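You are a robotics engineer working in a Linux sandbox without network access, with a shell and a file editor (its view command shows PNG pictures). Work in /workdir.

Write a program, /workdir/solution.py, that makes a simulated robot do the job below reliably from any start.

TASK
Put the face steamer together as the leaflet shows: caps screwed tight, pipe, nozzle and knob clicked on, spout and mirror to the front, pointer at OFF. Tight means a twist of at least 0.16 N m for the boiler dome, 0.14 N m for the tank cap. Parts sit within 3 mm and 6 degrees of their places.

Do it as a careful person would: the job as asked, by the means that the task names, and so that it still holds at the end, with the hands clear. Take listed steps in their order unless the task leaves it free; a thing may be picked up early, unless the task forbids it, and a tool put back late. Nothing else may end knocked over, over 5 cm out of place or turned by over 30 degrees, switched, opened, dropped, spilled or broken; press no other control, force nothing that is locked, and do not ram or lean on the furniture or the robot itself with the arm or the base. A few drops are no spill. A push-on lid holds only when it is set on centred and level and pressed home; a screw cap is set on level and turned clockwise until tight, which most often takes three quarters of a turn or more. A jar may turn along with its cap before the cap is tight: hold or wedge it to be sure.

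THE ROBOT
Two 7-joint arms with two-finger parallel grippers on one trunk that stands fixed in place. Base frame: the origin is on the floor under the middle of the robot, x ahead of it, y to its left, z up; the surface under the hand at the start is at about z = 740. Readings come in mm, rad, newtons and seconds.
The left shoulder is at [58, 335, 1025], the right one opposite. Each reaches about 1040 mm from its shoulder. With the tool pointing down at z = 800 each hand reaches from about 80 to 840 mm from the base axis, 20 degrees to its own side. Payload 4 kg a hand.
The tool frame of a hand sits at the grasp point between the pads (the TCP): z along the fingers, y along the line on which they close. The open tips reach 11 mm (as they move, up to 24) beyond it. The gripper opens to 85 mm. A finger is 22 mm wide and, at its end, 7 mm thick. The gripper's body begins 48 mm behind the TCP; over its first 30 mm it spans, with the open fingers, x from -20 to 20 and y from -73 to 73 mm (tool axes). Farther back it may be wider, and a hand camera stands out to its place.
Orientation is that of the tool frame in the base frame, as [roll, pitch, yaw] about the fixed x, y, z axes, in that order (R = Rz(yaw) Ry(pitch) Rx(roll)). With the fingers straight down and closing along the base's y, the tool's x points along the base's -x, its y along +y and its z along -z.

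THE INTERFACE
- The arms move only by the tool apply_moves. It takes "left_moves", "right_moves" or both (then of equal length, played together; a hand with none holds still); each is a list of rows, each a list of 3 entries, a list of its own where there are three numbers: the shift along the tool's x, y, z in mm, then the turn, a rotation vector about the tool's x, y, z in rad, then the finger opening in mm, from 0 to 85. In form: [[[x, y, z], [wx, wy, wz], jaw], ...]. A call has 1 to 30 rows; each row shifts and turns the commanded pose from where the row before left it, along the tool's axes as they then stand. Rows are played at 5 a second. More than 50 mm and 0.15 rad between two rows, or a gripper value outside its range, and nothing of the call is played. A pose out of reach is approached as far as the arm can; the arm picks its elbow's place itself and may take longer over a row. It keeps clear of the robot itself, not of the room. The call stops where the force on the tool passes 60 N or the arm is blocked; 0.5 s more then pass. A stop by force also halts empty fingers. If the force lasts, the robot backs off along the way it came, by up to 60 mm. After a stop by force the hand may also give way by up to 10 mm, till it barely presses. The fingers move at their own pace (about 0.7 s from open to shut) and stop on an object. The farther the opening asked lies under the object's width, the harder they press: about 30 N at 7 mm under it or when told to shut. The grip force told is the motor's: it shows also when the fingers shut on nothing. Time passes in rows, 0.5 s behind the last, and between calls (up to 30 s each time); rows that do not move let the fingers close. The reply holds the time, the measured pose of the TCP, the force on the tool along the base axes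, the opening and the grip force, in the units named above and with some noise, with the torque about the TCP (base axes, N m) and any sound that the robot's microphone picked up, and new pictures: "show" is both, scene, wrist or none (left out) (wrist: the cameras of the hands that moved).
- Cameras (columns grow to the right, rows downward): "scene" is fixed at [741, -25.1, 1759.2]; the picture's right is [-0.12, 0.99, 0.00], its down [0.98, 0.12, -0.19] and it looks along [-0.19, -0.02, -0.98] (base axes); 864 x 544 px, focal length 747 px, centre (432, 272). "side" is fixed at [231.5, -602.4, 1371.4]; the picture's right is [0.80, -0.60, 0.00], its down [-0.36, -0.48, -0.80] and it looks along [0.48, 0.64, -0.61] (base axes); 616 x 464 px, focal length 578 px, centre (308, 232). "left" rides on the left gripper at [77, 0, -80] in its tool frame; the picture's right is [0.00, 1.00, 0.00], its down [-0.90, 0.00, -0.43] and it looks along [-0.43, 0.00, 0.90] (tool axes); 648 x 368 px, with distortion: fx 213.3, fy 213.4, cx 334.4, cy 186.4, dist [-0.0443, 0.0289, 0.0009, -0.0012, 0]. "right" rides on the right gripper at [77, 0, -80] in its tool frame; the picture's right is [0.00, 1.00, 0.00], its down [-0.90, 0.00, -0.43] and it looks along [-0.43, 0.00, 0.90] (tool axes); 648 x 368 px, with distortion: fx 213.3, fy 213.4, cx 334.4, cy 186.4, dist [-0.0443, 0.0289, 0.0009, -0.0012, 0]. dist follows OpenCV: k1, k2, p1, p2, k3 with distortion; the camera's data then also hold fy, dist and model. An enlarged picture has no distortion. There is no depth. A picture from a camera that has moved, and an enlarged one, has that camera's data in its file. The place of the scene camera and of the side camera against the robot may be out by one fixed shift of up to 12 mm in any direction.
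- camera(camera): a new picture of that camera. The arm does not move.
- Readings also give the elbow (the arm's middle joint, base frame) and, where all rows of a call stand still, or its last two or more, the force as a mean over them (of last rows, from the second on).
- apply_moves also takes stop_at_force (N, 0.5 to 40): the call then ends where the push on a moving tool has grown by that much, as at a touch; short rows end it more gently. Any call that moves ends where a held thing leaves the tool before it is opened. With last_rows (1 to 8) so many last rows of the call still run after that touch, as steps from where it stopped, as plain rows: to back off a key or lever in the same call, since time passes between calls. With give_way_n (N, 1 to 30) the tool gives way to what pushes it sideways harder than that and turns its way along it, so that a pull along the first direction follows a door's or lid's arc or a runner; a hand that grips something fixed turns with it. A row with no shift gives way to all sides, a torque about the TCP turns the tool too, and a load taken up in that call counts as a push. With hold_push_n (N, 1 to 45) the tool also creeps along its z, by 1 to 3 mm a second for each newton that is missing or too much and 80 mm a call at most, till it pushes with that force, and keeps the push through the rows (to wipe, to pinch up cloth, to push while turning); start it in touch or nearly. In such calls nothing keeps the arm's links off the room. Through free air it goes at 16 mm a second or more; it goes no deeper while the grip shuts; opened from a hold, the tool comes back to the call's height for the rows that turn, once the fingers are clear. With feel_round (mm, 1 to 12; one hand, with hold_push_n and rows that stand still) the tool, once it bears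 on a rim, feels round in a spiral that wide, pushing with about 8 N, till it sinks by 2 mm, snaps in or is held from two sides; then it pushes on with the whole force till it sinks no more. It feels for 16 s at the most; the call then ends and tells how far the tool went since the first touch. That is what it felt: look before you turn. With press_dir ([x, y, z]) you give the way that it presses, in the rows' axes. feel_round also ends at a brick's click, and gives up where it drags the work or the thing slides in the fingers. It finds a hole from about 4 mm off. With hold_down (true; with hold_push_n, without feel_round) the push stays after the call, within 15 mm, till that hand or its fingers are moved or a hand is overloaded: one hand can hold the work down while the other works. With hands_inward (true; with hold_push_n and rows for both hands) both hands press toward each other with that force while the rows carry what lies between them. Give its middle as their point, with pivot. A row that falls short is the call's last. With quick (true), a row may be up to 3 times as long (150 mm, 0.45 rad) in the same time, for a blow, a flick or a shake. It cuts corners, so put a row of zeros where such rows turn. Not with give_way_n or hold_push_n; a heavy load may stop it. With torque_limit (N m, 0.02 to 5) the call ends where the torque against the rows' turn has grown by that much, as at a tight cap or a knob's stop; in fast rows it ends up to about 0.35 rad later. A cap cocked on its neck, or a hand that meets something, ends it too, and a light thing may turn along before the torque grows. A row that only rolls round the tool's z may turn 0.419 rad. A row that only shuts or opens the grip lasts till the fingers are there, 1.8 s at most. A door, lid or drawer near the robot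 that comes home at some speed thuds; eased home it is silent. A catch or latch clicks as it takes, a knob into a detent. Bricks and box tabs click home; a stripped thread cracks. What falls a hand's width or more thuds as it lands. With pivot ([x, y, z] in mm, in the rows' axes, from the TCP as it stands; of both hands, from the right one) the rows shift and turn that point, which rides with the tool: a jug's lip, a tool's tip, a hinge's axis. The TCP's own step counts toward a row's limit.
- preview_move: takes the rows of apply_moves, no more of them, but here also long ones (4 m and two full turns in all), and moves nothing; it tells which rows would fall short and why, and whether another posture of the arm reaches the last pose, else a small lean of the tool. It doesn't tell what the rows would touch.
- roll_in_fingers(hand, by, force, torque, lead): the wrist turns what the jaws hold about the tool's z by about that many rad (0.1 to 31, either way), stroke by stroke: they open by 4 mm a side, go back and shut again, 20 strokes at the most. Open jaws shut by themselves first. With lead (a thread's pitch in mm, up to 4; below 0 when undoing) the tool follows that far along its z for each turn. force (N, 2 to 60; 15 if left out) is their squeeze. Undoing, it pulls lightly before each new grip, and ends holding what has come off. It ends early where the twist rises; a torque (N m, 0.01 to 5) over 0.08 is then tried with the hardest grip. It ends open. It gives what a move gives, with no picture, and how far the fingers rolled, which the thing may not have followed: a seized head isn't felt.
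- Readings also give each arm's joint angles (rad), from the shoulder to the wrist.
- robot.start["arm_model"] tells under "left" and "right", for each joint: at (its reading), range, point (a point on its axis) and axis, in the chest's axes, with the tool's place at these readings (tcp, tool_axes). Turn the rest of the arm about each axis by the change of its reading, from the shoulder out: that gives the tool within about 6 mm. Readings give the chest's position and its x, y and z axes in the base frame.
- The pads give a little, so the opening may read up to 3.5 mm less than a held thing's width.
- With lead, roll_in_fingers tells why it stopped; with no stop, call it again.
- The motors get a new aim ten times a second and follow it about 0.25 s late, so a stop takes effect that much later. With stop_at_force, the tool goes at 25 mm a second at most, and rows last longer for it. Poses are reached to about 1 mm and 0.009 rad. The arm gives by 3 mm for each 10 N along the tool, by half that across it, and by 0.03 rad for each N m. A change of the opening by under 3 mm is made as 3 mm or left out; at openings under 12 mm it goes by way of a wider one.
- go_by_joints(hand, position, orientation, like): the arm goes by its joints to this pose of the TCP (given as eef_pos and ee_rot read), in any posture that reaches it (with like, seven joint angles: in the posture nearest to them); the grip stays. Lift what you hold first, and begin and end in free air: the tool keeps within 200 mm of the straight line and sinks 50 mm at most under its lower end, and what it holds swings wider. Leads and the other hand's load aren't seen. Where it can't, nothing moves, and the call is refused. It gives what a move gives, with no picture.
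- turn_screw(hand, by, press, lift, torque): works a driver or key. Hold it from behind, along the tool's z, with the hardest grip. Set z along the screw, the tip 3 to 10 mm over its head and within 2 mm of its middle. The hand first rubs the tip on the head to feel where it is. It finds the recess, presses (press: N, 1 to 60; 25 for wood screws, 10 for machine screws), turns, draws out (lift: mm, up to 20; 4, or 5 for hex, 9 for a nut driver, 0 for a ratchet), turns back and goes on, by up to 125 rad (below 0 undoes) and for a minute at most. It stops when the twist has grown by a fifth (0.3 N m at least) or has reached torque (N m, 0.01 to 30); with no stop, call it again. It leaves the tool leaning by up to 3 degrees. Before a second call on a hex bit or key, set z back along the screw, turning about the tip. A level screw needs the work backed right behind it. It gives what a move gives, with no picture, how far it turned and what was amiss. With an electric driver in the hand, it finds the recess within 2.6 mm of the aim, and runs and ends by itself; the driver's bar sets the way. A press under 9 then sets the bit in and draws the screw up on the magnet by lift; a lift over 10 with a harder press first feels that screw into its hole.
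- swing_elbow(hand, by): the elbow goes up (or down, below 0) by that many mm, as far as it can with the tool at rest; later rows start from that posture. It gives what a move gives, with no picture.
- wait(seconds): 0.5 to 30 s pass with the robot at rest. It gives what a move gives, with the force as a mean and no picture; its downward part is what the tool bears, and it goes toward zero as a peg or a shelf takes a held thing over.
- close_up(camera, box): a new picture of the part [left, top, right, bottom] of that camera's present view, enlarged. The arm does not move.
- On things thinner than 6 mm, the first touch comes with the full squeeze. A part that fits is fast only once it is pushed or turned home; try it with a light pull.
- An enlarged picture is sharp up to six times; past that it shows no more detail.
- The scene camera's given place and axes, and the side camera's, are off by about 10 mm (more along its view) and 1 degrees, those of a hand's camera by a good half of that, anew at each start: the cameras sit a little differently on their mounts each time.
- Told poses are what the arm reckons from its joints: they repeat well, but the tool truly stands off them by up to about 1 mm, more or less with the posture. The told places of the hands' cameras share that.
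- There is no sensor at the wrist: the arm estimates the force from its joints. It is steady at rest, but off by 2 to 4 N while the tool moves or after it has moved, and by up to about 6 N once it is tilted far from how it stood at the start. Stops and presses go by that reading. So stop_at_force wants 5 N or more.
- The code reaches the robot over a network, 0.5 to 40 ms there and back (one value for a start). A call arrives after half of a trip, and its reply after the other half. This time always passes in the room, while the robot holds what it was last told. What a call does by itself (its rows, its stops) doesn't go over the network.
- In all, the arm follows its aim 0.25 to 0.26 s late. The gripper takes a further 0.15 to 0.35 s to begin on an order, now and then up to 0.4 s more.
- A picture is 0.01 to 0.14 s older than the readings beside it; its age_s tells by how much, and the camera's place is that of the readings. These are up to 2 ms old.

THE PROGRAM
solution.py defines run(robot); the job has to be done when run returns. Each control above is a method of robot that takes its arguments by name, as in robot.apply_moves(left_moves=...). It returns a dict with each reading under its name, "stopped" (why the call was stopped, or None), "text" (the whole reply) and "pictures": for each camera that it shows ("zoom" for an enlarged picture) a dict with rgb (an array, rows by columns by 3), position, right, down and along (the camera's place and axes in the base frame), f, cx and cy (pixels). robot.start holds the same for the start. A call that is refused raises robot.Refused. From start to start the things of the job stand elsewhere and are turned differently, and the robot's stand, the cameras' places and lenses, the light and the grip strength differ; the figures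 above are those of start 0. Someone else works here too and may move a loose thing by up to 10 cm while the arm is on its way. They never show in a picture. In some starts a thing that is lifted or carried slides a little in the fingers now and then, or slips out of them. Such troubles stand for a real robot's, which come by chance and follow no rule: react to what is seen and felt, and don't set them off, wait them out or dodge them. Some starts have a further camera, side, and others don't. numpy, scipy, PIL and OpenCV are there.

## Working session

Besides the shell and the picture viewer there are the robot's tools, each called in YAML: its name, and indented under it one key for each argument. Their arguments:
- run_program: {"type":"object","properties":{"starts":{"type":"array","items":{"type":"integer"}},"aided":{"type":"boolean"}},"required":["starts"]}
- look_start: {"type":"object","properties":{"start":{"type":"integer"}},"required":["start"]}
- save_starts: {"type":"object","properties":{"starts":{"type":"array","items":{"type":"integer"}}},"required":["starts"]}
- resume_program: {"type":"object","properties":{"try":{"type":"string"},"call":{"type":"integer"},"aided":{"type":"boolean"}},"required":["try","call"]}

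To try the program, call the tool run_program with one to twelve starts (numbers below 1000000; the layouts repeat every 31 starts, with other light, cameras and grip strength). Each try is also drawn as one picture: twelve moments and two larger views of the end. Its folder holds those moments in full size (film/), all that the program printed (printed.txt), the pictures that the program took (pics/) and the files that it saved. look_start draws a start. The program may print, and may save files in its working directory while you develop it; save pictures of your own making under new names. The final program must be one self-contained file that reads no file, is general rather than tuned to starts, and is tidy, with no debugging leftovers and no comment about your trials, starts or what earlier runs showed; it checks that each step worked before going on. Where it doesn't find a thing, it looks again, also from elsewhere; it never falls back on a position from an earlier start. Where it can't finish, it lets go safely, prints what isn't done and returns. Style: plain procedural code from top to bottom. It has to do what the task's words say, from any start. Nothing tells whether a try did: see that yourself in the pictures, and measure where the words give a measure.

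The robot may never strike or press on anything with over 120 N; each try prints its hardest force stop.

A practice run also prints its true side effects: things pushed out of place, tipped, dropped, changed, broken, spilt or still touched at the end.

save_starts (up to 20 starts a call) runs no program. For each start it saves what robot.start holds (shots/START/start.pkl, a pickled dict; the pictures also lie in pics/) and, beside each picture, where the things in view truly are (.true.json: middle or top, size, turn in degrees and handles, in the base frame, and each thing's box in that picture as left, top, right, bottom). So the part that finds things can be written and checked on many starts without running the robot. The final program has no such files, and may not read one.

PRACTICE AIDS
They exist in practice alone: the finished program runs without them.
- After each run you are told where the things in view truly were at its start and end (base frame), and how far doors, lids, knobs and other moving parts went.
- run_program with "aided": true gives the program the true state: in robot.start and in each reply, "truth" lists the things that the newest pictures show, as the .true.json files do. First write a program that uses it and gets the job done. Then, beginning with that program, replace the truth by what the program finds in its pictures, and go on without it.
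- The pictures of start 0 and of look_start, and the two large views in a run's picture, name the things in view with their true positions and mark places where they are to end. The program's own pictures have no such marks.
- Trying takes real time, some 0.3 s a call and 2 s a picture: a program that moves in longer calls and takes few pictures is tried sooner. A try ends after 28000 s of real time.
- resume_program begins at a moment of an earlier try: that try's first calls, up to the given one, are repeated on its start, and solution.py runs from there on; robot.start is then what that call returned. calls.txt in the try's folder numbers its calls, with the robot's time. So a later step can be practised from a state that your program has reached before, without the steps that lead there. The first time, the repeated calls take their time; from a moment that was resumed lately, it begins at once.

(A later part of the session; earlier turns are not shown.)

run_program:
  starts: [219,225,229,236,249]
  aided: true

```text
start 219: the program ran to its end; ended at 470 s after 290 calls; force stops 0; side effects: none; picture: runs/029_start219/film.png
truly, at the start (base frame, mm): steamer housing middle [593.0, 50.0, 772.0], turned -92.0 degrees; boiler cup middle [515.0, 267.0, 772.0], turned -92.0 degrees; sealing ring middle [715.0, 383.0, 755.0], turned -92.0 degrees; herb basket middle [710.0, 258.0, 759.0], turned -92.0 degrees; cucumber chunk middle [667.0, 320.0, 764.0], turned -92.0 degrees; water tank middle [511.0, -258.0, 790.0], turned -90.0 degrees; filter cartridge middle [611.0, -138.0, 779.0], turned -90.0 degrees; battery pack middle [611.0, -258.0, 772.0], turned -90.0 degrees; scent vial middle [561.0, -198.0, 768.0], turned -90.0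 degrees; stem mirror middle [708.0, -263.0, 821.0], turned -90.0 degrees; boiler dome middle [525.0, 391.0, 783.0], turned -92.0 degrees; steam pipe middle [610.0, 258.0, 771.0], turned -92.0 degrees; nozzle head middle [622.0, 393.0, 769.0], turned -127.0 degrees; tank cap middle [511.0, -138.0, 758.0], turned -90.0 degrees; timer knob middle [706.0, -133.0, 753.0], turned -40.0 degrees; blue boiler tray middle [617.0, 322.0, 746.0], turned -92.0 degrees
truly, at the end (base frame, mm): steamer housing middle [593.0, 50.0, 772.0], turned -92.0 degrees; boiler cup middle [515.0, 267.0, 772.0], turned -92.0 degrees; sealing ring middle [715.0, 383.0, 755.0], turned -92.0 degrees; herb basket middle [710.0, 258.0, 759.0], turned -92.0 degrees; cucumber chunk middle [667.0, 320.0, 764.0], turned -92.0 degrees; water tank middle [511.0, -258.0, 790.0], turned -90.0 degrees; filter cartridge middle [611.0, -138.0, 779.0], turned -90.0 degrees; battery pack middle [611.0, -258.0, 772.0], turned -90.0 degrees; scent vial middle [561.0, -198.0, 768.0], turned -90.0 degrees; stem mirror middle [655.0, 46.0, 849.0], turned -91.0 degrees; boiler dome middle [525.0, 391.0, 783.0], turned -92.0 degrees; steam pipe middle [610.0, 258.0, 771.0], turned -92.0 degrees; nozzle head middle [622.0, 393.0, 769.0], turned -127.0 degrees; tank cap middle [511.0, -138.0, 758.0], turned -90.0 degrees; timer knob middle [706.0, -133.0, 753.0], turned -40.0 degrees; blue boiler tray middle [617.0, 322.0, 746.0], turned -92.0 degrees
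A -2.5 -0.1 1.7 0.6 -0.1 | B -0.1 2.3 -2.5 2.9 -2.1 | C 1.4 -0.1 2.3 0.6 -2.1 | D -0.1 -0.1 -2.7 0.6 -1.6

start 225: the program ran to its end; ended at 498 s after 311 calls; force stops 0; side effects: none; picture: runs/029_start225/film.png
truly, at the start (base frame, mm): steamer housing middle [673.0, 54.0, 772.0], turned -95.0 degrees; boiler cup middle [576.0, 255.0, 772.0], turned -92.0 degrees; sealing ring middle [775.0, 374.0, 755.0], turned -92.0 degrees; herb basket middle [771.0, 249.0, 759.0], turned -92.0 degrees; cucumber chunk middle [728.0, 310.0, 764.0], turned -92.0 degrees; water tank middle [579.0, -296.0, 790.0], turned -83.0 degrees; filter cartridge middle [664.0, -165.0, 779.0], turned -83.0 degrees; battery pack middle [678.0, -284.0, 772.0], turned -83.0 degrees; scent vial middle [621.0, -230.0, 768.0], turned -83.0 degrees; stem mirror middle [775.0, -278.0, 821.0], turned -83.0 degrees; boiler dome middle [585.0, 379.0, 783.0], turned -92.0 degrees; steam pipe middle [671.0, 247.0, 771.0], turned -92.0 degrees; nozzle head middle [682.0, 382.0, 769.0], turned -127.0 degrees; tank cap middle [565.0, -177.0, 758.0], turned -83.0 degrees; timer knob middle [758.0, -149.0, 753.0], turned -33.0 degrees; blue boiler tray middle [678.0, 312.0, 746.0], turned -92.0 degrees
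truly, at the end (base frame, mm): steamer housing middle [673.0, 54.0, 772.0], turned -95.0 degrees; boiler cup middle [576.0, 255.0, 772.0], turned -92.0 degrees; sealing ring middle [775.0, 374.0, 755.0], turned -92.0 degrees; herb basket middle [771.0, 249.0, 759.0], turned -92.0 degrees; cucumber chunk middle [728.0, 310.0, 764.0], turned -92.0 degrees; water tank middle [579.0, -296.0, 790.0], turned -83.0 degrees; filter cartridge middle [664.0, -165.0, 779.0], turned -83.0 degrees; battery pack middle [678.0, -284.0, 772.0], turned -83.0 degrees; scent vial middle [621.0, -230.0, 768.0], turned -83.0 degrees; stem mirror middle [733.0, 47.0, 849.0], turned -96.0 degrees; boiler dome middle [585.0, 379.0, 783.0], turned -92.0 degrees; steam pipe middle [671.0, 247.0, 771.0], turned -92.0 degrees; nozzle head middle [682.0, 382.0, 769.0], turned -127.0 degrees; tank cap middle [565.0, -177.0, 758.0], turned -83.0 degrees; timer knob middle [758.0, -149.0, 753.0], turned -33.0 degrees; blue boiler tray middle [678.0, 312.0, 746.0], turned -92.0 degrees
A 1.7 0.6 1.7 -1.6 2.0 | B 0.6 -1.5 1.5 1.7 2.5 | C 0.6 1.8 0.6 -1.9 -1.1 | D 0.6 -1.9 1.9 0.6 0.6

start 229: the program ran to its end; ended at 480 s after 301 calls; force stops 0; side effects: none; picture: runs/029_start229/film.png
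truly, at the start (base frame, mm): steamer housing middle [642.0, -53.0, 772.0], turned -99.0 degrees; boiler cup middle [512.0, 162.0, 772.0], turned -91.0 degrees; sealing ring middle [709.0, 284.0, 755.0], turned -91.0 degrees; herb basket middle [707.0, 159.0, 759.0], turned -91.0 degrees; cucumber chunk middle [663.0, 220.0, 764.0], turned -91.0 degrees; water tank middle [520.0, -378.0, 790.0], turned -95.0 degrees; filter cartridge middle [631.0, -268.0, 779.0], turned -95.0 degrees; battery pack middle [619.0, -388.0, 772.0], turned -95.0 degrees; scent vial middle [575.0, -323.0, 768.0], turned -95.0 degrees; stem mirror middle [715.0, -401.0, 821.0], turned -95.0 degrees; boiler dome middle [519.0, 287.0, 783.0], turned -91.0 degrees; steam pipe middle [607.0, 155.0, 771.0], turned -91.0 degrees; nozzle head middle [616.0, 291.0, 769.0], turned -126.0 degrees; tank cap middle [531.0, -259.0, 758.0], turned -95.0 degrees; timer knob middle [726.0, -272.0, 753.0], turned -45.0 degrees; blue tank tray middle [620.0, -327.0, 752.0], turned -95.0 degrees
truly, at the end (base frame, mm): steamer housing middle [642.0, -53.0, 772.0], turned -99.0 degrees; boiler cup middle [512.0, 162.0, 772.0], turned -91.0 degrees; sealing ring middle [709.0, 284.0, 755.0], turned -91.0 degrees; herb basket middle [707.0, 159.0, 759.0], turned -91.0 degrees; cucumber chunk middle [663.0, 220.0, 764.0], turned -91.0 degrees; water tank middle [520.0, -378.0, 790.0], turned -95.0 degrees; filter cartridge middle [631.0, -268.0, 779.0], turned -95.0 degrees; battery pack middle [619.0, -388.0, 772.0], turned -95.0 degrees; scent vial middle [575.0, -323.0, 768.0], turned -95.0 degrees; stem mirror middle [700.0, -65.0, 849.0], turned -100.0 degrees; boiler dome middle [519.0, 287.0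, 783.0], turned -91.0 degrees; steam pipe middle [607.0, 155.0, 771.0], turned -91.0 degrees; nozzle head middle [616.0, 291.0, 769.0], turned -126.0 degrees; tank cap middle [531.0, -259.0, 758.0], turned -95.0 degrees; timer knob middle [726.0, -272.0, 753.0], turned -45.0 degrees; blue tank tray middle [620.0, -327.0, 752.0], turned -95.0 degrees
A 1.5 0.5 -0.3 -0.1 -1.8 | B 1.7 0.4 1.7 -0.1 0.5 | C -2.1 0.5 -0.3 1.1 1.6 | D 0.5 -0.2 0.8 -1.2 0.6

start 236: the program ran to its end; ended at 465 s after 292 calls; force stops 0; side effects: none; picture: runs/029_start236/film.png
truly, at the start (base frame, mm): steamer housing middle [613.0, -54.0, 772.0], turned -78.0 degrees; boiler cup middle [494.0, 165.0, 772.0], turned -96.0 degrees; sealing ring middle [701.0, 269.0, 755.0], turned -96.0 degrees; herb basket middle [688.0, 145.0, 759.0], turned -96.0 degrees; cucumber chunk middle [650.0, 209.0, 764.0], turned -96.0 degrees; water tank middle [507.0, -369.0, 790.0], turned -91.0 degrees; filter cartridge middle [609.0, -251.0, 779.0], turned -91.0 degrees; battery pack middle [607.0, -371.0, 772.0], turned -91.0 degrees; scent vial middle [558.0, -310.0, 768.0], turned -91.0 degrees; stem mirror middle [703.0, -378.0, 821.0], turned -91.0 degrees; boiler dome middle [512.0, 289.0, 783.0], turned -96.0 degrees; steam pipe middle [588.0, 150.0, 771.0], turned -96.0 degrees; nozzle head middle [609.0, 284.0, 769.0], turned -131.0 degrees; tank cap middle [509.0, -249.0, 758.0], turned -91.0 degrees; timer knob middle [704.0, -248.0, 753.0], turned -41.0 degrees; blue boiler tray middle [600.0, 214.0, 746.0], turned -96.0 degrees
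truly, at the end (base frame, mm): steamer housing middle [613.0, -54.0, 772.0], turned -78.0 degrees; boiler cup middle [494.0, 165.0, 772.0], turned -96.0 degrees; sealing ring middle [701.0, 269.0, 755.0], turned -96.0 degrees; herb basket middle [688.0, 145.0, 759.0], turned -96.0 degrees; cucumber chunk middle [650.0, 209.0, 764.0], turned -96.0 degrees; water tank middle [507.0, -369.0, 790.0], turned -91.0 degrees; filter cartridge middle [609.0, -251.0, 779.0], turned -91.0 degrees; battery pack middle [607.0, -371.0, 772.0], turned -91.0 degrees; scent vial middle [558.0, -310.0, 768.0], turned -91.0 degrees; stem mirror middle [672.0, -44.0, 849.0], turned -78.0 degrees; boiler dome middle [512.0, 289.0, 783.0], turned -96.0 degrees; steam pipe middle [588.0, 150.0, 771.0], turned -96.0 degrees; nozzle head middle [609.0, 284.0, 769.0], turned -131.0 degrees; tank cap middle [509.0, -249.0, 758.0], turned -91.0 degrees; timer knob middle [704.0, -248.0, 753.0], turned -41.0 degrees; blue tank tray middle [603.0, -311.0, 752.0], turned -91.0 degrees
A 2.0 0.8 0.8 -0.2 -0.1 | B 1.8 2.1 -1.1 -2.4 -2.7 | C -1.2 0.7 0.8 -0.2 1.6 | D 0.8 0.8 0.8 -0.2 -0.1

start 249: the program ran to its end; ended at 477 s after 294 calls; force stops 0; side effects: none; picture: runs/029_start249/film.png
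truly, at the start (base frame, mm): steamer housing middle [644.0, 99.0, 772.0], turned -103.0 degrees; boiler cup middle [524.0, 302.0, 772.0], turned -92.0 degrees; sealing ring middle [723.0, 422.0, 755.0], turned -92.0 degrees; herb basket middle [719.0, 297.0, 759.0], turned -92.0 degrees; cucumber chunk middle [676.0, 358.0, 764.0], turned -92.0 degrees; water tank middle [519.0, -233.0, 790.0], turned -91.0 degrees; filter cartridge middle [621.0, -115.0, 779.0], turned -91.0 degrees; battery pack middle [619.0, -235.0, 772.0], turned -91.0 degrees; scent vial middle [570.0, -174.0, 768.0], turned -91.0 degrees; stem mirror middle [716.0, -241.0, 821.0], turned -91.0 degrees; boiler dome middle [533.0, 427.0, 783.0], turned -92.0 degrees; steam pipe middle [619.0, 294.0, 771.0], turned -92.0 degrees; nozzle head middle [630.0, 430.0, 769.0], turned -127.0 degrees; tank cap middle [521.0, -113.0, 758.0], turned -91.0 degrees; timer knob middle [716.0, -111.0, 753.0], turned -41.0 degrees; blue tank tray middle [615.0, -175.0, 752.0], turned -91.0 degrees
truly, at the end (base frame, mm): steamer housing middle [644.0, 99.0, 772.0], turned -103.0 degrees; boiler cup middle [524.0, 302.0, 772.0], turned -92.0 degrees; sealing ring middle [723.0, 422.0, 755.0], turned -92.0 degrees; herb basket middle [719.0, 297.0, 759.0], turned -92.0 degrees; cucumber chunk middle [676.0, 358.0, 764.0], turned -92.0 degrees; water tank middle [519.0, -233.0, 790.0], turned -91.0 degrees; filter cartridge middle [621.0, -115.0, 779.0], turned -91.0 degrees; battery pack middle [619.0, -235.0, 772.0], turned -91.0 degrees; scent vial middle [570.0, -174.0, 768.0], turned -91.0 degrees; stem mirror middle [702.0, 84.0, 849.0], turned -103.0 degrees; boiler dome middle [533.0, 427.0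, 783.0], turned -92.0 degrees; steam pipe middle [619.0, 294.0, 771.0], turned -92.0 degrees; nozzle head middle [630.0, 430.0, 769.0], turned -127.0 degrees; tank cap middle [521.0, -113.0, 758.0], turned -91.0 degrees; timer knob middle [716.0, -111.0, 753.0], turned -41.0 degrees; towel middle [622.0, -488.0, 761.0], its own corners [[533.0, -457.0, 743.0], [656.0, -532.0, 743.0], [766.0, -508.0, 743.0], [540.0, -420.0, 743.0]], 26% lying open
A -2.4 -1.6 -0.2 -1.9 -1.9 | B -0.2 2.1 -0.2 0.5 2.6 | C 0.7 0.7 0.6 2.1 -2.8 | D 0.7 -0.3 2.4 0.7 -0.2
```

```bash
cd /workdir; ls; ls src dev; wc -l src/*; cat src/g_job.py
```

```text
dev
pics
runs
shots
solution.py
src
src_v1
src_v2
src_v3
src_v4
src_v5
src_v6
start0
dev:
ba.py
build.py
fallen0.pkl
fallen1.pkl
he.pkl
he0.pkl
kit0.py
leaf_a.png
leaf_b.png
leaf_c.png
leaf_d.png
leaf_e.png
leaf_f.png
leaflet.png
lib.py
mosaic.py
part.sh
pp.pkl
show.py
show2.py
sim0.py
sub.py
t1.png
t2.png
t3.png
t_about.py
t_bat.py
t_bias.py
t_catch.py
t_col.py
t_col2.py
t_cuc.py
t_cuc2.py
t_cuc3.py
t_dims.py
t_fall.py
t_fplan.py
t_house.py
t_inf.py
t_ins.py
t_insp.py
t_joints.py
t_knob.py
t_look.py
t_lost.py
t_mir.py
t_mir2.py
t_mirror.py
t_over.py
t_parts.py
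t_pin.py
t_plan.py
t_reach.py
t_reg.py
t_scene.py
t_scores.py
t_screw.py
t_shape.py
t_spots.py
t_stat.py
t_wb.py
tile.py
view.py
x_drops.py
x_feel.py
x_lean.py
x_mirror.py
x_mix.py
xlib.py

src:
a_head.py
b_shapes.py
c_kit.py
d_vision.py
e_arms.py
f_looking.py
g_job.py
z_debug.py
   74 src/a_head.py
   96 src/b_shapes.py
  100 src/c_kit.py
  204 src/d_vision.py
  250 src/e_arms.py
  423 src/f_looking.py
  578 src/g_job.py
   67 src/z_debug.py
 1792 total


# --------------------------------------------------------------------------------- planning

def height_of(name, pose):
    """The z of the part's highest point."""
    return place(pose, SHAPES[name]['points'])[:, 2].max()


def top_grips(arm, name):
    """The grips from above with which a part is seated.

    A grip's frame lies between the pads, in the part's frame, with y along the line of closing;
    its grasp is the tool's pose there, and seated that pose when the part reaches its seat, which
    costs seating besides. The part looks the same to the grip after each of the turns.
    """
    part, grips = PARTS[name], []
    for spin, slant, lean in product(part.spins, part.slants, part.leans):
        frame = shift(z=np.mean(part.zone)) @ turn('y', slant) @ turn('z', spin) @ shift(y=arm.side * part.offset)
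        beyond = (np.ptp(part.zone) / 2 - 8 * abs(np.sin(np.radians(lean)))) / np.cos(np.radians(lean))
        grasp = frame @ turn('y', -lean) @ DOWN @ shift(z=beyond - tip_reach(part.width))
        grips.append((frame, grasp, lean, (abs(lean) + abs(slant)) / 10))
    frames, grasps, leans, costs = map(np.array, zip(*grips))
    return [Record(arm=arm, width=part.width, frames=frames, grasps=grasps, leans=leans, costs=costs,
                   seated=grasps, seating=0 * costs, turns=turns(range(0, 360, part.symmetry or 10)))]


def side_grips(arm, name):
    """Further grips for a part that has fallen: across it or from end to end, at any lean.

    They only serve to turn it over, but for those on the rim of the mirror, which can swivel in them.
    """
    part, points, length = PARTS[name], SHAPES[name]['points'], length_of(SHAPES[name])
    spins, kinds = turns([0] if part.round else range(0, part.symmetry, 90)), []
    if part.offset:
        # A soft ring is taken by a stretch of its wall.
        points = points[arm.side * points[:, 1] > part.offset - 3]
    clasps = [(shift(z=length / 2) @ turn('x', side), 2) for side in (90, -90)]
    clasps += [(shift(z=0.45 * length) @ spin, 1) for spin in spins]
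    clasps += [(shift(z=np.mean(part.zone)) @ turn('y', slant) @ spin, abs(slant) / 20)
               for spin in spins for slant in part.slants]
    for frame, cost in clasps:
        _, across, along = place(inverse(frame), points).T
        across = across if cost == 2 else across[abs(along) < 5]
        width, frame = np.ptp(across), frame @ shift(y=across.min() + np.ptp(across) / 2)
        leans, asides, beyonds = np.array([*product(range(-175, 180, 10), (0, -7, 7), (12, 6, 2))]).T
        steps = np.c_[asides, 0 * asides, beyonds - tip_reach(np.clip(width, 0, 85)), np.zeros((len(leans), 3))]
        grasps = frame @ nudge(np.outer(-leans, np.eye(6)[4])) @ DOWN @ nudge(steps)
        x, y, z = np.moveaxis(place(inverse(grasps), points[::3]), -1, 0)
        in_the_way = ((abs(x) < 12) & (abs(y) > width / 2 + 2) & (z < tip_reach(np.clip(width, 0, 85)))) | (z < -42)
        free = ~(in_the_way & (abs(x) < 60)).any(axis=1)
        swivels = (abs(leans) <= 65) & (name == 'mirror' and width > 50)
        if 5 < width < 73 and free.any():
            kinds.append(Record(arm=arm, width=width, frames=np.array([frame] * free.sum()), grasps=grasps[free],
                                leans=leans[free], costs=(2 + cost + abs(asides) / 7 + 4 / beyonds)[free],
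                                seated=frame @ DOWN @ nudge(steps[free]), seating=np.where(swivels, 6, np.inf)[free],
                                turns=turns(range(0, 360, 10 if part.round else part.symmetry))))
    return kinds


def tool_costs(arm, tools, rise, opening, maps):
    """How awkward tool poses are that are come down to from rise above; inf if impossible."""
    costs = np.full(tools.shape[:-2], np.inf)
    able = (tools[..., 2, 2] < -0.38) & (abs(tools[..., 2, 1]) < 0.6)
    tools, raised = tools[able], (tools + np.multiply.outer(rise, shift(z=1) - np.eye(4)))[able]
    spare, wound = np.minimum(spare_reach(arm, tools), spare_reach(arm, raised)), winding(arm, tools)
    bends, wrists = (wrist_bend(arm, tools), wrist_bend(arm, raised)), to_wrist(arm, tools)
    cost = (np.interp(spare, [5, 20, 50], [5, 1, 0], left=np.inf)
            + np.interp(wound, [-5, 15, 40, 70, 145, 245], [6, 0.5, 0, 0.2, 2, 5], left=np.inf, right=np.inf)
            + np.interp(np.minimum(*bends), [15, 35], [5, 0], left=np.inf)
            + np.interp(np.maximum(*bends), [95, 112], [0, 5], right=np.inf)
            + np.interp(norm(wrists, axis=-1), [300, 380], [5, 0], left=np.inf)
            + np.interp(wrists[:, 0], [130, 220], [5, 0], left=np.inf)
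            + np.interp(tools[:, 2, 2], [-0.8, -0.38], [0, 2]) + 4 * tools[:, 2, 1] ** 2)
    for failed in arm.failed:
        cost += 5 * np.exp(-(((tools - failed) * [2.7, 2.7, 2.7, 0.02]) ** 2).sum(axis=(-1, -2)))
    hand = hand_points(opening)
    points = place(tools[cost < np.inf], hand)
    unseen = ((points[..., 0] > job.far_edge + 10) & (points[..., 2] < TABLE + 170)).any(axis=-1)
    near = [(dips(heights, points) + margin * (hand[:, 2] < -40)).max(axis=-1) > 0 for margin, heights in maps.items()]
    cost[cost < np.inf] += np.where(unseen | near[0], np.inf, 6 * near[1] + 1.5 * near[2])
    costs[able] = cost
    return costs


def stage_poses(name, tilts):
    """Poses of the part at these tilts on the free table in front of the housing."""
    spots = [job.housing @ shift(x, -220) for x in (0, -90, 90)]
    spot = max(spots, key=lambda s: min([130] + [gap(s, p) for other, p in job.loose.items() if other != name]))
    return [shift(*spot[:2, 3], TABLE) @ rest for rest in attitudes(name, tilts, 12)]


def cheapest_plan(name, kinds, stages, maps):
    """The first move on the easiest way from where the part is, by any of the stages, to its seat."""
    part, source, seat = PARTS[name], job.loose[name], job.housing @ PARTS[name].seat
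    poses = np.array([source, shift(z=part.rests) @ seat] + stages)
    rises, tables = np.maximum(TABLE + 85 - poses[:, 2, 3], 40), []
    rises[1] = part.entry + 25 - part.rests
    for kind in kinds:
        tools = poses[:, None, None] @ kind.turns[:, None] @ kind.grasps
        tools[1] = poses[1] @ kind.turns[:, None] @ kind.seated
        table = tool_costs(kind.arm, tools, rises[:, None, None], kind.width + 8, maps) + kind.costs / 2
        table[1] += kind.seating
        if part.finish == 'screw':
            table[1] += sum(np.isinf(np.roll(table[1], k, axis=0)) / abs(k) for k in range(-6, 7) if k)
        tables.append(table)
    costs, remaining = np.hstack([table.min(axis=1) for table in tables]), np.full(len(poses), np.inf)
    remaining[1] = 0
    for _ in range(5):
        onward = (costs + remaining[:, None]).min(axis=0)
        remaining[2:] = (costs[2:] + onward + 6).min(axis=1)
    number = (costs[0] + onward).argmin()
    cost, goal = costs[0, number] + onward[number], (costs[:, number] + remaining).argmin()
    for kind, table in zip(kinds, tables):
        if number < len(kind.grasps):
            break
        number -= len(kind.grasps)
    before, after = kind.turns[table[[0, goal], :, number].argmin(axis=1)]
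    turned = after @ inverse(before)
    return Record(cost=cost, name=name, part=part, arm=kind.arm, width=kind.width, lean=kind.leans[number],
                  frame=before @ kind.frames[number], grasp=before @ kind.grasps[number], source=source,
                  turned=turned, stage=poses[goal] @ turned if goal > 1 else None, swivels=kind.seating[number] > 0)


def make_plan(name):
    """How to bring a part to its seat: directly, or by way of the table for a better grip."""
    job.far_edge = max(place(pose, shape['points'])[:, 0].max() for shape, pose in things())
    kinds, maps = [kind for arm in job.arms for kind in top_grips(arm, name)], height_maps(name, (2, 5, 10))
    plan = cheapest_plan(name, kinds, [], maps)
    if plan.cost > 12:
        kinds += [kind for arm in job.arms for kind in side_grips(arm, name)]
        plan = cheapest_plan(name, kinds, stage_poses(name, PARTS[name].lies), maps)
    if plan.cost == np.inf:
        # In a tight corner the fingers may brush what stands next to the part.
        maps = {margin: np.maximum(heights - 6, TABLE) for margin, heights in height_maps(name, (0, 2, 5)).items()}
        job.far_edge += 60
        plan = cheapest_plan(name, kinds, stage_poses(name, (0, 90, 180)), maps)
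    debug_plan(plan)  #D
    if plan.cost == np.inf:
        raise Unfinished(f'no hand can bring the {name} to its place')
    return plan


def way_out(tool):
    """The direction nearest to straight up in which the open fingers slide off what is between them."""
    return unit([0, 0, 1] - tool[2, 1] * tool[:3, 1])


def hover(plan, pose, clearance):
    """The tool's pose on its way to the part at pose, that far over the part's top."""
    tool = pose @ plan.grasp
    return over(tool, plan.arm.opening, height_of(plan.name, pose) + clearance, way_out(tool))


def seat_of(plan, height=0.0):
    return shift(z=height) @ job.housing @ plan.part.seat @ plan.turned


def height_over_seat(plan, pose):
    return pose[2, 3] - seat_of(plan)[2, 3]


# ------------------------------------------------------------------------- taking and giving

def holding(arm):
    resisted = job.readings[arm.name + '_grip_force'] > 1.5 or grip_width(arm) > arm.opening + 0.9
    return resisted and max(arm.width - 7, 0.5 * arm.width) < grip_width(arm) < arm.width + 3


def held_pose(arm):
    return tool_pose(arm) @ inverse(arm.grasp)


def bring_to(arm, pose, **options):
    """Move straight until the held part has that pose. Tells if the move was stopped."""
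    return move(arm, pose @ arm.grasp, **options)


def let_go(plan, pose):
    """Open the fingers a little and draw them up off the part, which rests at pose."""
    arm = plan.arm
    set_opening(arm, max(plan.width + 9, 16, arm.opening))
    arm.held = None
    move(arm, over(tool_pose(arm), arm.opening, height_of(plan.name, pose) + 14, way_out(tool_pose(arm))))


def grip(plan, pose):
    """Come down on the part from just above it and close the fingers. Tells if they hold it."""
    arm, tool = plan.arm, pose @ plan.grasp
    roomy = tool_costs(arm, tool[None], 0, plan.width + 12, height_maps(plan.name, (3, 4, 5)))[0] < np.inf
    arm.opening = plan.width + (12 if roomy else 8)
    move(arm, hover(plan, pose, 6), still=3)
    if move(arm, tool, pitch=5, stop_at_force=9):
        if norm((tool_pose(arm) - tool)[:3, 3]) > 3:
            return False
        move(arm, shift(z=1.5) @ tool_pose(arm))
    set_opening(arm, plan.width - plan.part.squeeze)
    found = inverse(pose) @ tool_pose(arm)
    arm.held, arm.width, arm.grasp = plan.name, plan.width, found @ shift(y=found[:3, 1] @ (plan.grasp - found)[:3, 3])
    debug('  grip', grip_width(arm), job.readings[arm.name + '_grip_force'], step_of(inverse(tool) @ tool_pose(arm)))  #D
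    return holding(arm)


def take(name):
    """Look, plan and pick the part up. Returns the plan, or None if the part is not in the hand."""
    find_parts(name)
    plan, pose = make_plan(name), job.loose[name]
    arm = plan.arm
    tallest = max(height_of(other, at) for other, at in job.loose.items() if other in (name, 'tank', 'dome', 'filter'))
    arm.opening = 85
    high = over(pose @ plan.grasp, 85, max(tallest + 15, height_of(name, pose) + 45))
    high = shift(*-25 * unit(np.r_[high[:2, 3] - arm.shoulder[:2], 0])) @ high
    travel(arm, shift(z=lift_needed(arm, high)) @ high)
    check_parts(arm, look(arm, np.vstack([around(pose, 95, 50), *round_part(name, pose, 10)])), pose[:2, 3], 140)
    if job.missing or norm(step_of(inverse(pose) @ job.loose[name])) > 10:
        return None

    pose, arm.opening = job.loose[name], max(plan.width + 12, 40)
    if travel(arm, hover(plan, pose, 14)):
        pose, score = refit(look(arm, round_part(name, pose, 12)), name, pose)
        debug('  hover %.2f' % score, step_of(inverse(job.loose[name]) @ pose), truth_error(name, pose))  #D
        del job.loose[name]
        if score > 0.8 * plan.part.likeness:
            plan.source, gripped = pose, grip(plan, pose)
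            if gripped:
                move(arm, shift(*28 * way_out(tool_pose(arm))) @ tool_pose(arm), pitch=9, still=0)
                if holding(arm):
                    return plan
            let_go(plan, pose)
            if gripped:
                return None
    arm.failed.append(pose @ plan.grasp)


def measure_grip(plan, target, others=()):
    """See how the part sits in the fingers, where it may have slid.

    Returns the view, which also shows the target, or None if the part cannot be made out.
    """
    arm, play, shape = plan.arm, plan.part.play, SHAPES[plan.name]
    pose = held_pose(arm)
    frame = pose @ plan.frame
    view = look(arm, np.vstack([place(pose, shape['points']), around(target, 45)]))

    def merit(entry):
        step = step_of(inverse(frame) @ entry[0] @ inverse(pose) @ frame)
        debug('  held %.2f' % entry[1], step)  #D
        return entry[1] - min(0.035 * norm(step[:3]) + 0.01 * norm(step[3:]), 0.12)

    fits = [fit([view], shape, pose, np.minimum(play, [0.3, 0.3, 0.15, 1, 1, 1]), frame, others, tries=0),
            fit([view], shape, pose, play, frame, others, tries=6)]
    if max(quality for _, quality in fits) < 0.45:
        fits += [fit([view], shape, shift(*-sunk * way_out(tool_pose(arm))) @ pose,
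                     np.multiply(play, [2, 1, 1, 1, 1.5, 1]), frame, others, tries=8) for sunk in (9, 20)]
    pose, quality = max(fits, key=merit)
    debug_fit(view, plan.name, shape, pose, others, quality)  #D
    debug('       chose %.2f' % quality, 'w', grip_width(arm), truth_error(plan.name, pose))  #D
    if quality > 0.28:
        arm.grasp = inverse(pose) @ tool_pose(arm)
        return view


def touch_down(plan, target):
    """Lower the held part until it bears on the ground at target. Tells if it is still held."""
    arm = plan.arm
    if holding(arm):
        travel(arm, shift(z=40) @ target @ arm.grasp)
    for height in (25, 12):
        if holding(arm):
            measure_grip(plan, target)
            bring_to(arm, shift(z=height) @ target)
    if holding(arm):
        bring_to(arm, shift(z=-2) @ target, pitch=3, stop_at_force=6)
        debug('  set down', step_of(inverse(target) @ held_pose(arm)), job.readings[arm.name + '_wrist_force'])  #D
    return holding(arm)


def set_down(plan, target):
    """Put the held part down at target, on the table or where it came from, and see how it has come to rest."""
    arm, name = plan.arm, plan.name
    if touch_down(plan, target):
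        note(name, target)
        let_go(plan, target)
        hunt(name, first=job.traces[name][:1])
    else:
        trace(name, held_pose(arm))
        arm.held = None


def swivel(plan):
    """Stand the held mirror on the table and raise the hand round it, so that it comes to hang from the fingers."""
    arm, stages = plan.arm, np.array(stage_poses(plan.name, [0]))
    swings = np.array([plan.frame @ turn('y', a) @ inverse(plan.frame) for a in np.linspace(0, plan.lean, 20)])
    costs = tool_costs(arm, stages[:, None] @ swings @ plan.grasp, 40, plan.width, height_maps(plan.name, (2, 5, 10)))
    stage = stages[np.minimum(costs, 50).sum(axis=1).argmin()]
    if touch_down(plan, stage):
        pressed = shift(z=-2) @ held_pose(arm)
        play(arm, [*pressed @ swings @ arm.grasp])
        debug('  swivelled', step_of(inverse(pressed @ swings[-1] @ arm.grasp) @ tool_pose(arm)), job.readings[arm.name + '_wrist_force'], grip_width(arm))  #D
        plan.source, plan.grasp, arm.grasp = stage, swings[-1] @ plan.grasp, swings[-1] @ arm.grasp
        bring_to(arm, shift(z=15) @ stage)
        measure_grip(plan, stage)


def line_up(plan):
    """Hold the part just over its seat, by sight. Tells if it got there."""
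    arm, entry = plan.arm, plan.part.entry
    for _ in range(6):
        if not holding(arm):
            return False
        view = measure_grip(plan, seat_of(plan, entry))
        if view is None:
            move(arm, shift(z=8) @ tool_pose(arm))
        elif refit_housing(view, [(SHAPES[plan.name], held_pose(arm))]):
            off = step_of(inverse(seat_of(plan, entry + 9)) @ held_pose(arm))
            bring_to(arm, seat_of(plan, entry + 9), pitch=8)
            if norm(off[:2]) < 2 and norm(off[3:]) < 2 and abs(off[2]) < 5:
                return True
        elif not find_housing(arm) or not travel(arm, seat_of(plan, entry + 25) @ arm.grasp):
            return False
    return False


def insert(plan):
    """Lower the held part into its seat, feeling round for it if it catches more than once.

    Tells if it went in as far as it goes by itself.
    """
    arm, part = plan.arm, plan.part
    depth = {'drop': part.rests, 'screw': part.rests - 2}.get(part.finish, -1.5)

    def short():
        return height_over_seat(plan, held_pose(arm)) - part.rests

    if plan.swivels:
        swivel(plan)
    if not (holding(arm) and travel(arm, seat_of(plan, part.entry + 25) @ arm.grasp)):
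        return False
    for attempt, force in enumerate((8, 8, 13, 8, 13, 8)):
        if not line_up(plan):
            return False
        debug('  aim', step_of(inverse(seat_of(plan)) @ held_pose(arm)))  #D
        # Two short steps down take up the play in the joints before the part touches.
        for above in (6, 3):
            bring_to(arm, seat_of(plan, part.entry + above), still=0)
        stopped = bring_to(arm, seat_of(plan, depth), pitch=4, stop_at_force=force)
        debug('  down', step_of(inverse(seat_of(plan)) @ held_pose(arm)), job.readings[arm.name + '_wrist_force'])  #D
        felt = attempt > 0 and holding(arm) and short() > 2.2
        if felt:
            move(arm, tool_pose(arm), hold_push_n=force, feel_round=2.5, press_dir=(-tool_pose(arm)[2, :3]).tolist())
            arm.aim = tool_pose(arm)
            debug('  felt', step_of(inverse(seat_of(plan)) @ held_pose(arm)), job.readings[arm.name + '_wrist_force'])  #D
        if stopped and holding(arm) and short() < 10:
            view = measure_grip(plan, seat_of(plan, part.entry), things())
            if view and felt:
                refit_housing(view, [(SHAPES[plan.name], held_pose(arm))])
        if not holding(arm):
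            return False
        if short() < 2.2:
            return True
        move(arm, shift(z=max(part.entry + 9 - part.rests - short(), 3)) @ tool_pose(arm), pitch=6, still=0)
    return False


# -------------------------------------------------------------------------------- fastening

TIGHT, TWIST_NOISE, THREAD_PITCH = 0.16, 0.06, 3


def twist_on(arm):
    return job.readings[arm.name + '_wrist_torque'][2]


def screw_on(plan, height):
    """Turn the held cap clockwise from that height over its place, stroke by stroke. Tells if it has become tight.

    The twist that it withstands is what the wrist is relieved of when the fingers open. As that
    reading is rough, it counts only once the thread is used up, and it has to exceed the twist
    asked for by a wide margin, or several times over.
    """
    arm, part, seat = plan.arm, plan.part, seat_of(plan)
    seat[:3, 3] = held_pose(arm)[:3, 3]
    thread, wide = 360 * max(height, 0) / THREAD_PITCH, part.width + 18

    def tool_at(angle, turned):
        return shift(z=-THREAD_PITCH * min(turned, thread) / 360 - 1.2) @ seat @ turn('z', angle) @ arm.grasp

    def room(direction):
        tools = np.array([tool_at(direction * angle, thread) for angle in range(7, 176, 7)])
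        free = tool_costs(arm, tools, 0, wide, height_maps(plan.name, (2, 4, 6))) < np.inf
        free &= (winding(arm, tools) > 5) & (spare_reach(arm, tools) > min(18, 0.6 * spare_reach(arm, tool_pose(arm))))
        return direction * 7 * int(np.r_[free, False].argmin())

    low, high = room(-1), room(1)
    angle, turned, excess, short_strokes = 0, 0, 0, 0
    for _ in range(50):
        end = max(low, angle - 8) if short_strokes else low
        stroke = [tool_at(a, turned + angle - a) for a in [*range(angle - 7, end, -7), end, end, end]]
        stopped = play(arm, stroke, in_touch=True, torque_limit=1.0 if short_strokes else 0.3)
        # A stopped hand backs off and takes the cap along, so the last bit is done in short strokes.
        short_strokes = 4 if stopped else max(short_strokes - 1, 0)
        reached = wrap(yaw_of(inverse(seat) @ held_pose(arm))) if stopped else end
        turned, angle, twist = turned + angle - reached, round(reached), twist_on(arm)
        debug('  stroke', (low, high), 'turned %.0f' % turned, 'off', step_of(inverse(tool_at(angle, turned)) @ tool_pose(arm))[:3], job.readings[arm.name + '_wrist_torque'], job.readings[arm.name + '_wrist_force'], grip_width(arm))  #D
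        if not holding(arm):
            break
        set_opening(arm, wide)
        debug('     twist %.2f' % (twist - twist_on(arm)), job.readings[arm.name + '_wrist_torque'], job.readings[arm.name + '_wrist_force'], debug_screw(plan))  #D
        if not stopped and turned > thread - 27:
            excess = max(0, excess + twist - twist_on(arm) - TIGHT - TWIST_NOISE)
        if excess > 0.2 or turned > thread + 500:
            break
        back = min(high, max(low + 8, angle) if short_strokes else low + 175)
        play(arm, [tool_at(a, turned) for a in [*range(angle, back, 7), back, back]], in_touch=True)
        debug('     back', step_of(inverse(tool_at(back, turned)) @ tool_pose(arm))[:3])  #D
        set_opening(arm, part.width - part.squeeze)
        angle = back
    return excess > 0.2


def press_home(plan, force):
    """Press down on a part that lies on its seat, with the tips of the fingers."""
    arm, (opening, height), seat = plan.arm, plan.part.press, seat_of(plan)
    edge = shift(-10 * np.sign(plan.lean), 0, -tip_reach(opening))
    tool = seat @ turn('z', yaw_of(plan.frame)) @ shift(z=height) @ turn('y', -plan.lean) @ DOWN @ edge
    above = over(tool, opening, height_of(plan.name, seat) + plan.part.rests + 4)
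    if gap(tool_pose(arm), above) > 30:
        travel(arm, shift(z=20) @ above)
    arm.opening = opening
    move(arm, above, still=4)
    move(arm, shift(z=-0.65 * force) @ tool, pitch=2.5, stop_at_force=force)
    debug('  press', step_of(inverse(tool) @ tool_pose(arm)), job.readings[arm.name + '_wrist_force'])  #D
    # Fingers that straddle a neck may have pinched it, so they ease off and open before they rise.
    move(arm, shift(z=0.5) @ tool_pose(arm), still=0, in_touch=True)
    set_opening(arm, 1.5 * opening)
    move(arm, shift(z=6) @ above, still=0, in_touch=True)
    set_opening(arm, 70)


def back_against_socket(plan):
    """Swing the mirror's foot against the back wall of its socket, so that it leans as little as it can."""
    for height, swing in ((5, 0), (5, 1.6), (2, 1.6), (-0.7, 1.6)):
        bring_to(plan.arm, seat_of(plan, height) @ DISC @ turn('x', swing) @ inverse(DISC), pitch=3, still=0)


def work_in_place(plan, pose):
    """Do what is left to do for a part that is held on its seat at pose, and let go of it."""
    arm = plan.arm
    if holding(arm):
        if plan.part.finish == 'screw':
            plan.tight = screw_on(plan, height_over_seat(plan, pose))
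        elif plan.name == 'mirror':
            back_against_socket(plan)
        elif plan.part.finish == 'snap' and job.snapped:
            bring_to(arm, seat_of(plan), torque_limit=0.3)
        elif plan.part.finish == 'snap':
            bring_to(arm, seat_of(plan, -2), pitch=3)
            debug('  pushed', step_of(inverse(seat_of(plan)) @ held_pose(arm)), job.readings[arm.name + '_wrist_force'])  #D
    let_go(plan, pose)


def rework(plan, pose):
    """Take hold again of a part that is on its seat but loose, turned or leaning."""
    plan.arm.opening = plan.width + 12
    if travel(plan.arm, hover(plan, pose, 14)):
        grip(plan, pose)
        work_in_place(plan, pose)


def sits_right(plan, pose):
    seat, shape, slack = seat_of(plan), SHAPES[plan.name], 1.3 if plan.name == 'cucumber' else 1
    off = step_of(inverse(seat) @ pose)
    sideways = max(norm(off[:2]), norm((middle_of(shape, pose) - middle_of(shape, seat))[:2]))
    return sideways < 2.5 * slack and abs(off[2]) < 2.8 * slack and norm(off[3:5]) < 4.5 * slack and abs(off[5]) < 3.5


def check_seat(plan):
    """Look at the part on its seat, if need be from other sides too.

    Returns its pose, or None if it is not there, and whether it sits right.
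    """
    arm, name, shape = plan.arm, plan.name, SHAPES[plan.name]
    seen, needed = None, 0.7 * plan.part.likeness
    for swing in (None, 20, 100, 60):
        if swing:
            job.loose[name] = seat_of(plan, 10)
            aim_camera(arm, seat_of(plan, plan.part.entry), 230, swing)
            del job.loose[name]
        view = look(arm, np.vstack([place(seat_of(plan), shape['points']), around(seat_of(plan, plan.part.entry), 50)]))
        if not refit_housing(view, [(shape, seat_of(plan))]) and swing == 20 and find_housing(arm):
            continue
        seat = seat_of(plan)
        home, home_score = refit(view, name, seat, [0.5, 0.5, 0.7, 1, 1, 3])
        raised, score = refit(view, name, shift(z=7) @ seat, [1.5, 1.5, 4, 4, 4, 4])
        debug('  check %.2f/%.2f' % (home_score, score), step_of(inverse(seat) @ home), step_of(inverse(seat) @ raised), truth_error(name, seat))  #D
        pose, score = (raised, score) if score > 1.15 * home_score else (home, home_score)
        if score > needed:
            seen, needed = pose, max(needed, 0.85 * score)
            if sits_right(plan, pose):
                return pose, True
    return seen, False


def finish(plan):
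    """Fasten the inserted part, let go of it and see that it sits right. Tells if it can be left so."""
    name, part, plan.tight = plan.name, plan.part, False
    work_in_place(plan, seat_of(plan, part.rests))
    trace(name, seat_of(plan))
    for force in (25, 32, 40, 40):
        if part.finish == 'drop' or (part.finish == 'snap' and not job.snapped):
            press_home(plan, 8 if part.finish == 'drop' else force)
        pose, right = check_seat(plan)
        fast = plan.tight or (part.finish == 'snap' and job.snapped)
        threaded = part.finish == 'screw' and pose is not None and height_over_seat(plan, pose) < part.rests - 1.2
        done = right and (fast or part.finish in ('set', 'drop'))
        if done or pose is None or plan.tight or not (part.press or threaded or name == 'mirror'):
            break
        if fast or threaded or name == 'mirror':
            rework(plan, pose)
    if done or fast or threaded:
        job.fitted[name] = part.seat @ plan.turned
        print(f'The {name} is', 'in place.' if done else 'on, but may not sit right or tight.')
    elif pose is not None:
        note(name, pose)
    return name in job.fitted


def assemble(name):
    """Fit one part, taking it anew as often as it is lost or found out of place."""
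    job.alarms = []
    for arm in job.arms:
        arm.failed = []
    for _ in range(20):
        plan = take(name)
        if plan is None:
            continue
        arm, job.snapped = plan.arm, False
        if plan.stage is not None:
            set_down(plan, plan.stage)
        elif insert(plan) or (not holding(arm) and gap(held_pose(arm), seat_of(plan)) < 10):
            if finish(plan):
                return
        else:
            if holding(arm):
                arm.failed.append(seat_of(plan) @ plan.grasp)
            set_down(plan, plan.source)
    raise Unfinished(f'the {name} could not be fitted')


def prepare():
    """Find the housing, the trays and the parts, and calibrate the hands' cameras."""
    if debug_resume(): return  #D
    for arm in job.arms:
        unwind(arm)
    seen_from_above = find_housing_and_trays()
    for arm in job.arms:
        calibrate(arm)
        survey(np.argmin([gap(tray, shift(*arm.shoulder)) for tray in job.trays]))
    job.scene.pose = job.housing @ inverse(seen_from_above) @ job.scene.pose
    paint_out_parts()
    find_parts('mirror')


def run(robot):
    vars(job).update(robot=robot, readings=dict(robot.start), housing=None, trays=[], loose={}, fitted={},
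                     traces={}, missing=[], alarms=[], snapped=False)
    job.arms = [make_arm('left', 1), make_arm('right', -1)]
    try:
        prepare()
        for name in PARTS:
            if name in job.fitted: continue  #D
            debug_state(name)  #D
            assemble(name)
    except Unfinished as reason:
        print(f'Stopped: {reason}. Not fitted:', ', '.join(name for name in PARTS if name not in job.fitted))
    for arm in job.arms:
        park(arm)
    debug_end()  #D
```

```bash
cd /workdir; cat dev/x_lean.py; cat dev/build.py; cat dev/sub.py
```

```text
# ---- test harness: the mirror alone, released in several ways
import random
X = Record(rng=random.Random(round(time.time() * 1000) % 100000), variant='A', res={})
_back, _assemble = back_against_socket, assemble
def back_against_socket(plan):
    arm = plan.arm
    def swung(h, a, y=0): return seat_of(plan, h) @ shift(y=y) @ DISC @ turn('x', a) @ inverse(DISC)
    bring_to(arm, swung(4, 1.5), pitch=3, still=0)
    bring_to(arm, swung(-0.3, 0), pitch=3, still=0)
    bring_to(arm, swung(4, 0), pitch=3, still=0)
    swing, end = dict(A=(-3, -0.3), B=(-3, -1.2), C=(-3, -0.7), D=(-2, -0.7))[X.variant]
    play(arm, [swung(4 - 5.2 * s, swing * s, end * s) @ arm.grasp for s in np.linspace(0, 1, 7)[1:]])
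    debug('   before release', step_of(inverse(seat_of(plan) @ shift(z=125)) @ held_pose(arm) @ shift(z=125)), job.readings[arm.name + '_wrist_force'], grip_width(arm))
    for extra in (() if X.variant == 'C' else (0.7,)):
        arm.opening = plan.width + extra
        play(arm, [arm.aim] * 5, in_touch=True)
        debug('   eased', grip_width(arm), job.readings[arm.name + '_grip_force'], job.readings[arm.name + '_wrist_force'])
def assemble(name):
    if name != 'mirror': return
    _assemble(name); part = PARTS[name]; pose = job.housing @ part.seat; n = 0
    for trial in range(60):
        if n >= 20: break
        if trial % 4 == 0 or plan.cost == np.inf:
            lean, slant = X.rng.choice([(8, 10), (-15, 18), (0, 10), (8, 18), (-8, 18), (0, 0), (-15, 18)])
            part.leans, part.slants = (lean,), (slant, -slant)
            del job.fitted[name]; job.loose[name] = job.housing @ part.seat
            plan = cheapest_plan(name, top_grips(job.arms[1], name), [], height_maps(name, (2, 5, 10)))
            del job.loose[name]; job.fitted[name] = part.seat
            if plan.cost == np.inf: continue
        X.variant = 'ABCD'[n % 4]; n += 1
        rework(plan, pose); arm = plan.arm; seat = seat_of(plan); shape = SHAPES[name]
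        view = look(arm, np.vstack([place(seat, shape['points']), around(seat_of(plan, 20), 50)]))
        refit_housing(view, [(shape, seat)]); seat = seat_of(plan)
        home, s1 = refit(view, name, seat, [0.5, 0.5, 0.7, 1, 1, 3])
        pose, s2 = refit(view, name, seat, [1, 1, 1, 3, 3, 3])
        t, h = DBG.truth.get('mirror'), DBG.truth.get('housing')
        true = (turn('z', -h['yaw'])[:2, :2] @ (np.array(t['centre']) - h['centre'])[:2] - [2, 60]) if t and h else None
        a = step_of(inverse(seat) @ pose)
        debug('TRIAL', X.variant, lean, slant, 'home %.2f' % s1, step_of(inverse(seat) @ home), 'free %.2f' % s2, a, 'true', true, t and t['tilt'])
        X.res.setdefault(X.variant, []).append('%.1f' % a[3] + ('/%.1f' % a[4]) * int(abs(a[4]) > 0.8))
_debug_end = debug_end
def debug_end():
    _print(' | '.join(k + ' ' + ' '.join(v) for k, v in X.res.items())); _debug_end()
import sys,glob,re,pickle
# build.py [final] | [debug [run_dir part]]
extra=''
if '-x' in sys.argv: i=sys.argv.index('-x'); extra=open(sys.argv[i+1]).read(); del sys.argv[i:i+2]
parts=sorted(glob.glob('/workdir/src/[a-y]_*.py')); s=''.join(open(p).read() for p in parts)
if sys.argv[1:2]==['final']:
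    s=''.join(l for l in s.splitlines(True) if not l.rstrip().endswith('#D'))
else:
    res=None
    if len(sys.argv)>2:
        L=pickle.load(open(sys.argv[2]+'/log.pkl','rb')); res=L['states'][sys.argv[3]]; print('resume at call',pickle.loads(res)['calls']); res=pickle.dumps((res,*L['scene']))
    am=pickle.load(open('/workdir/shots/0/start.pkl','rb'))['arm_model']
    s+='\nRESUME=%r\nARM_MODEL=%r\n'%(res,am)+open('/workdir/src/z_debug.py').read()+extra
open('/workdir/solution.py','w').write(s); compile(s,'s','exec'); print(len(s.splitlines()),'lines')
def sub(f,a,b,n=1):
    f='/workdir/src/'+f; s=open(f).read(); assert s.count(a)>=1,(f,a); assert n==0 or s.count(a)==n,(f,a,s.count(a)); open(f,'w').write(s.replace(a,b))
```

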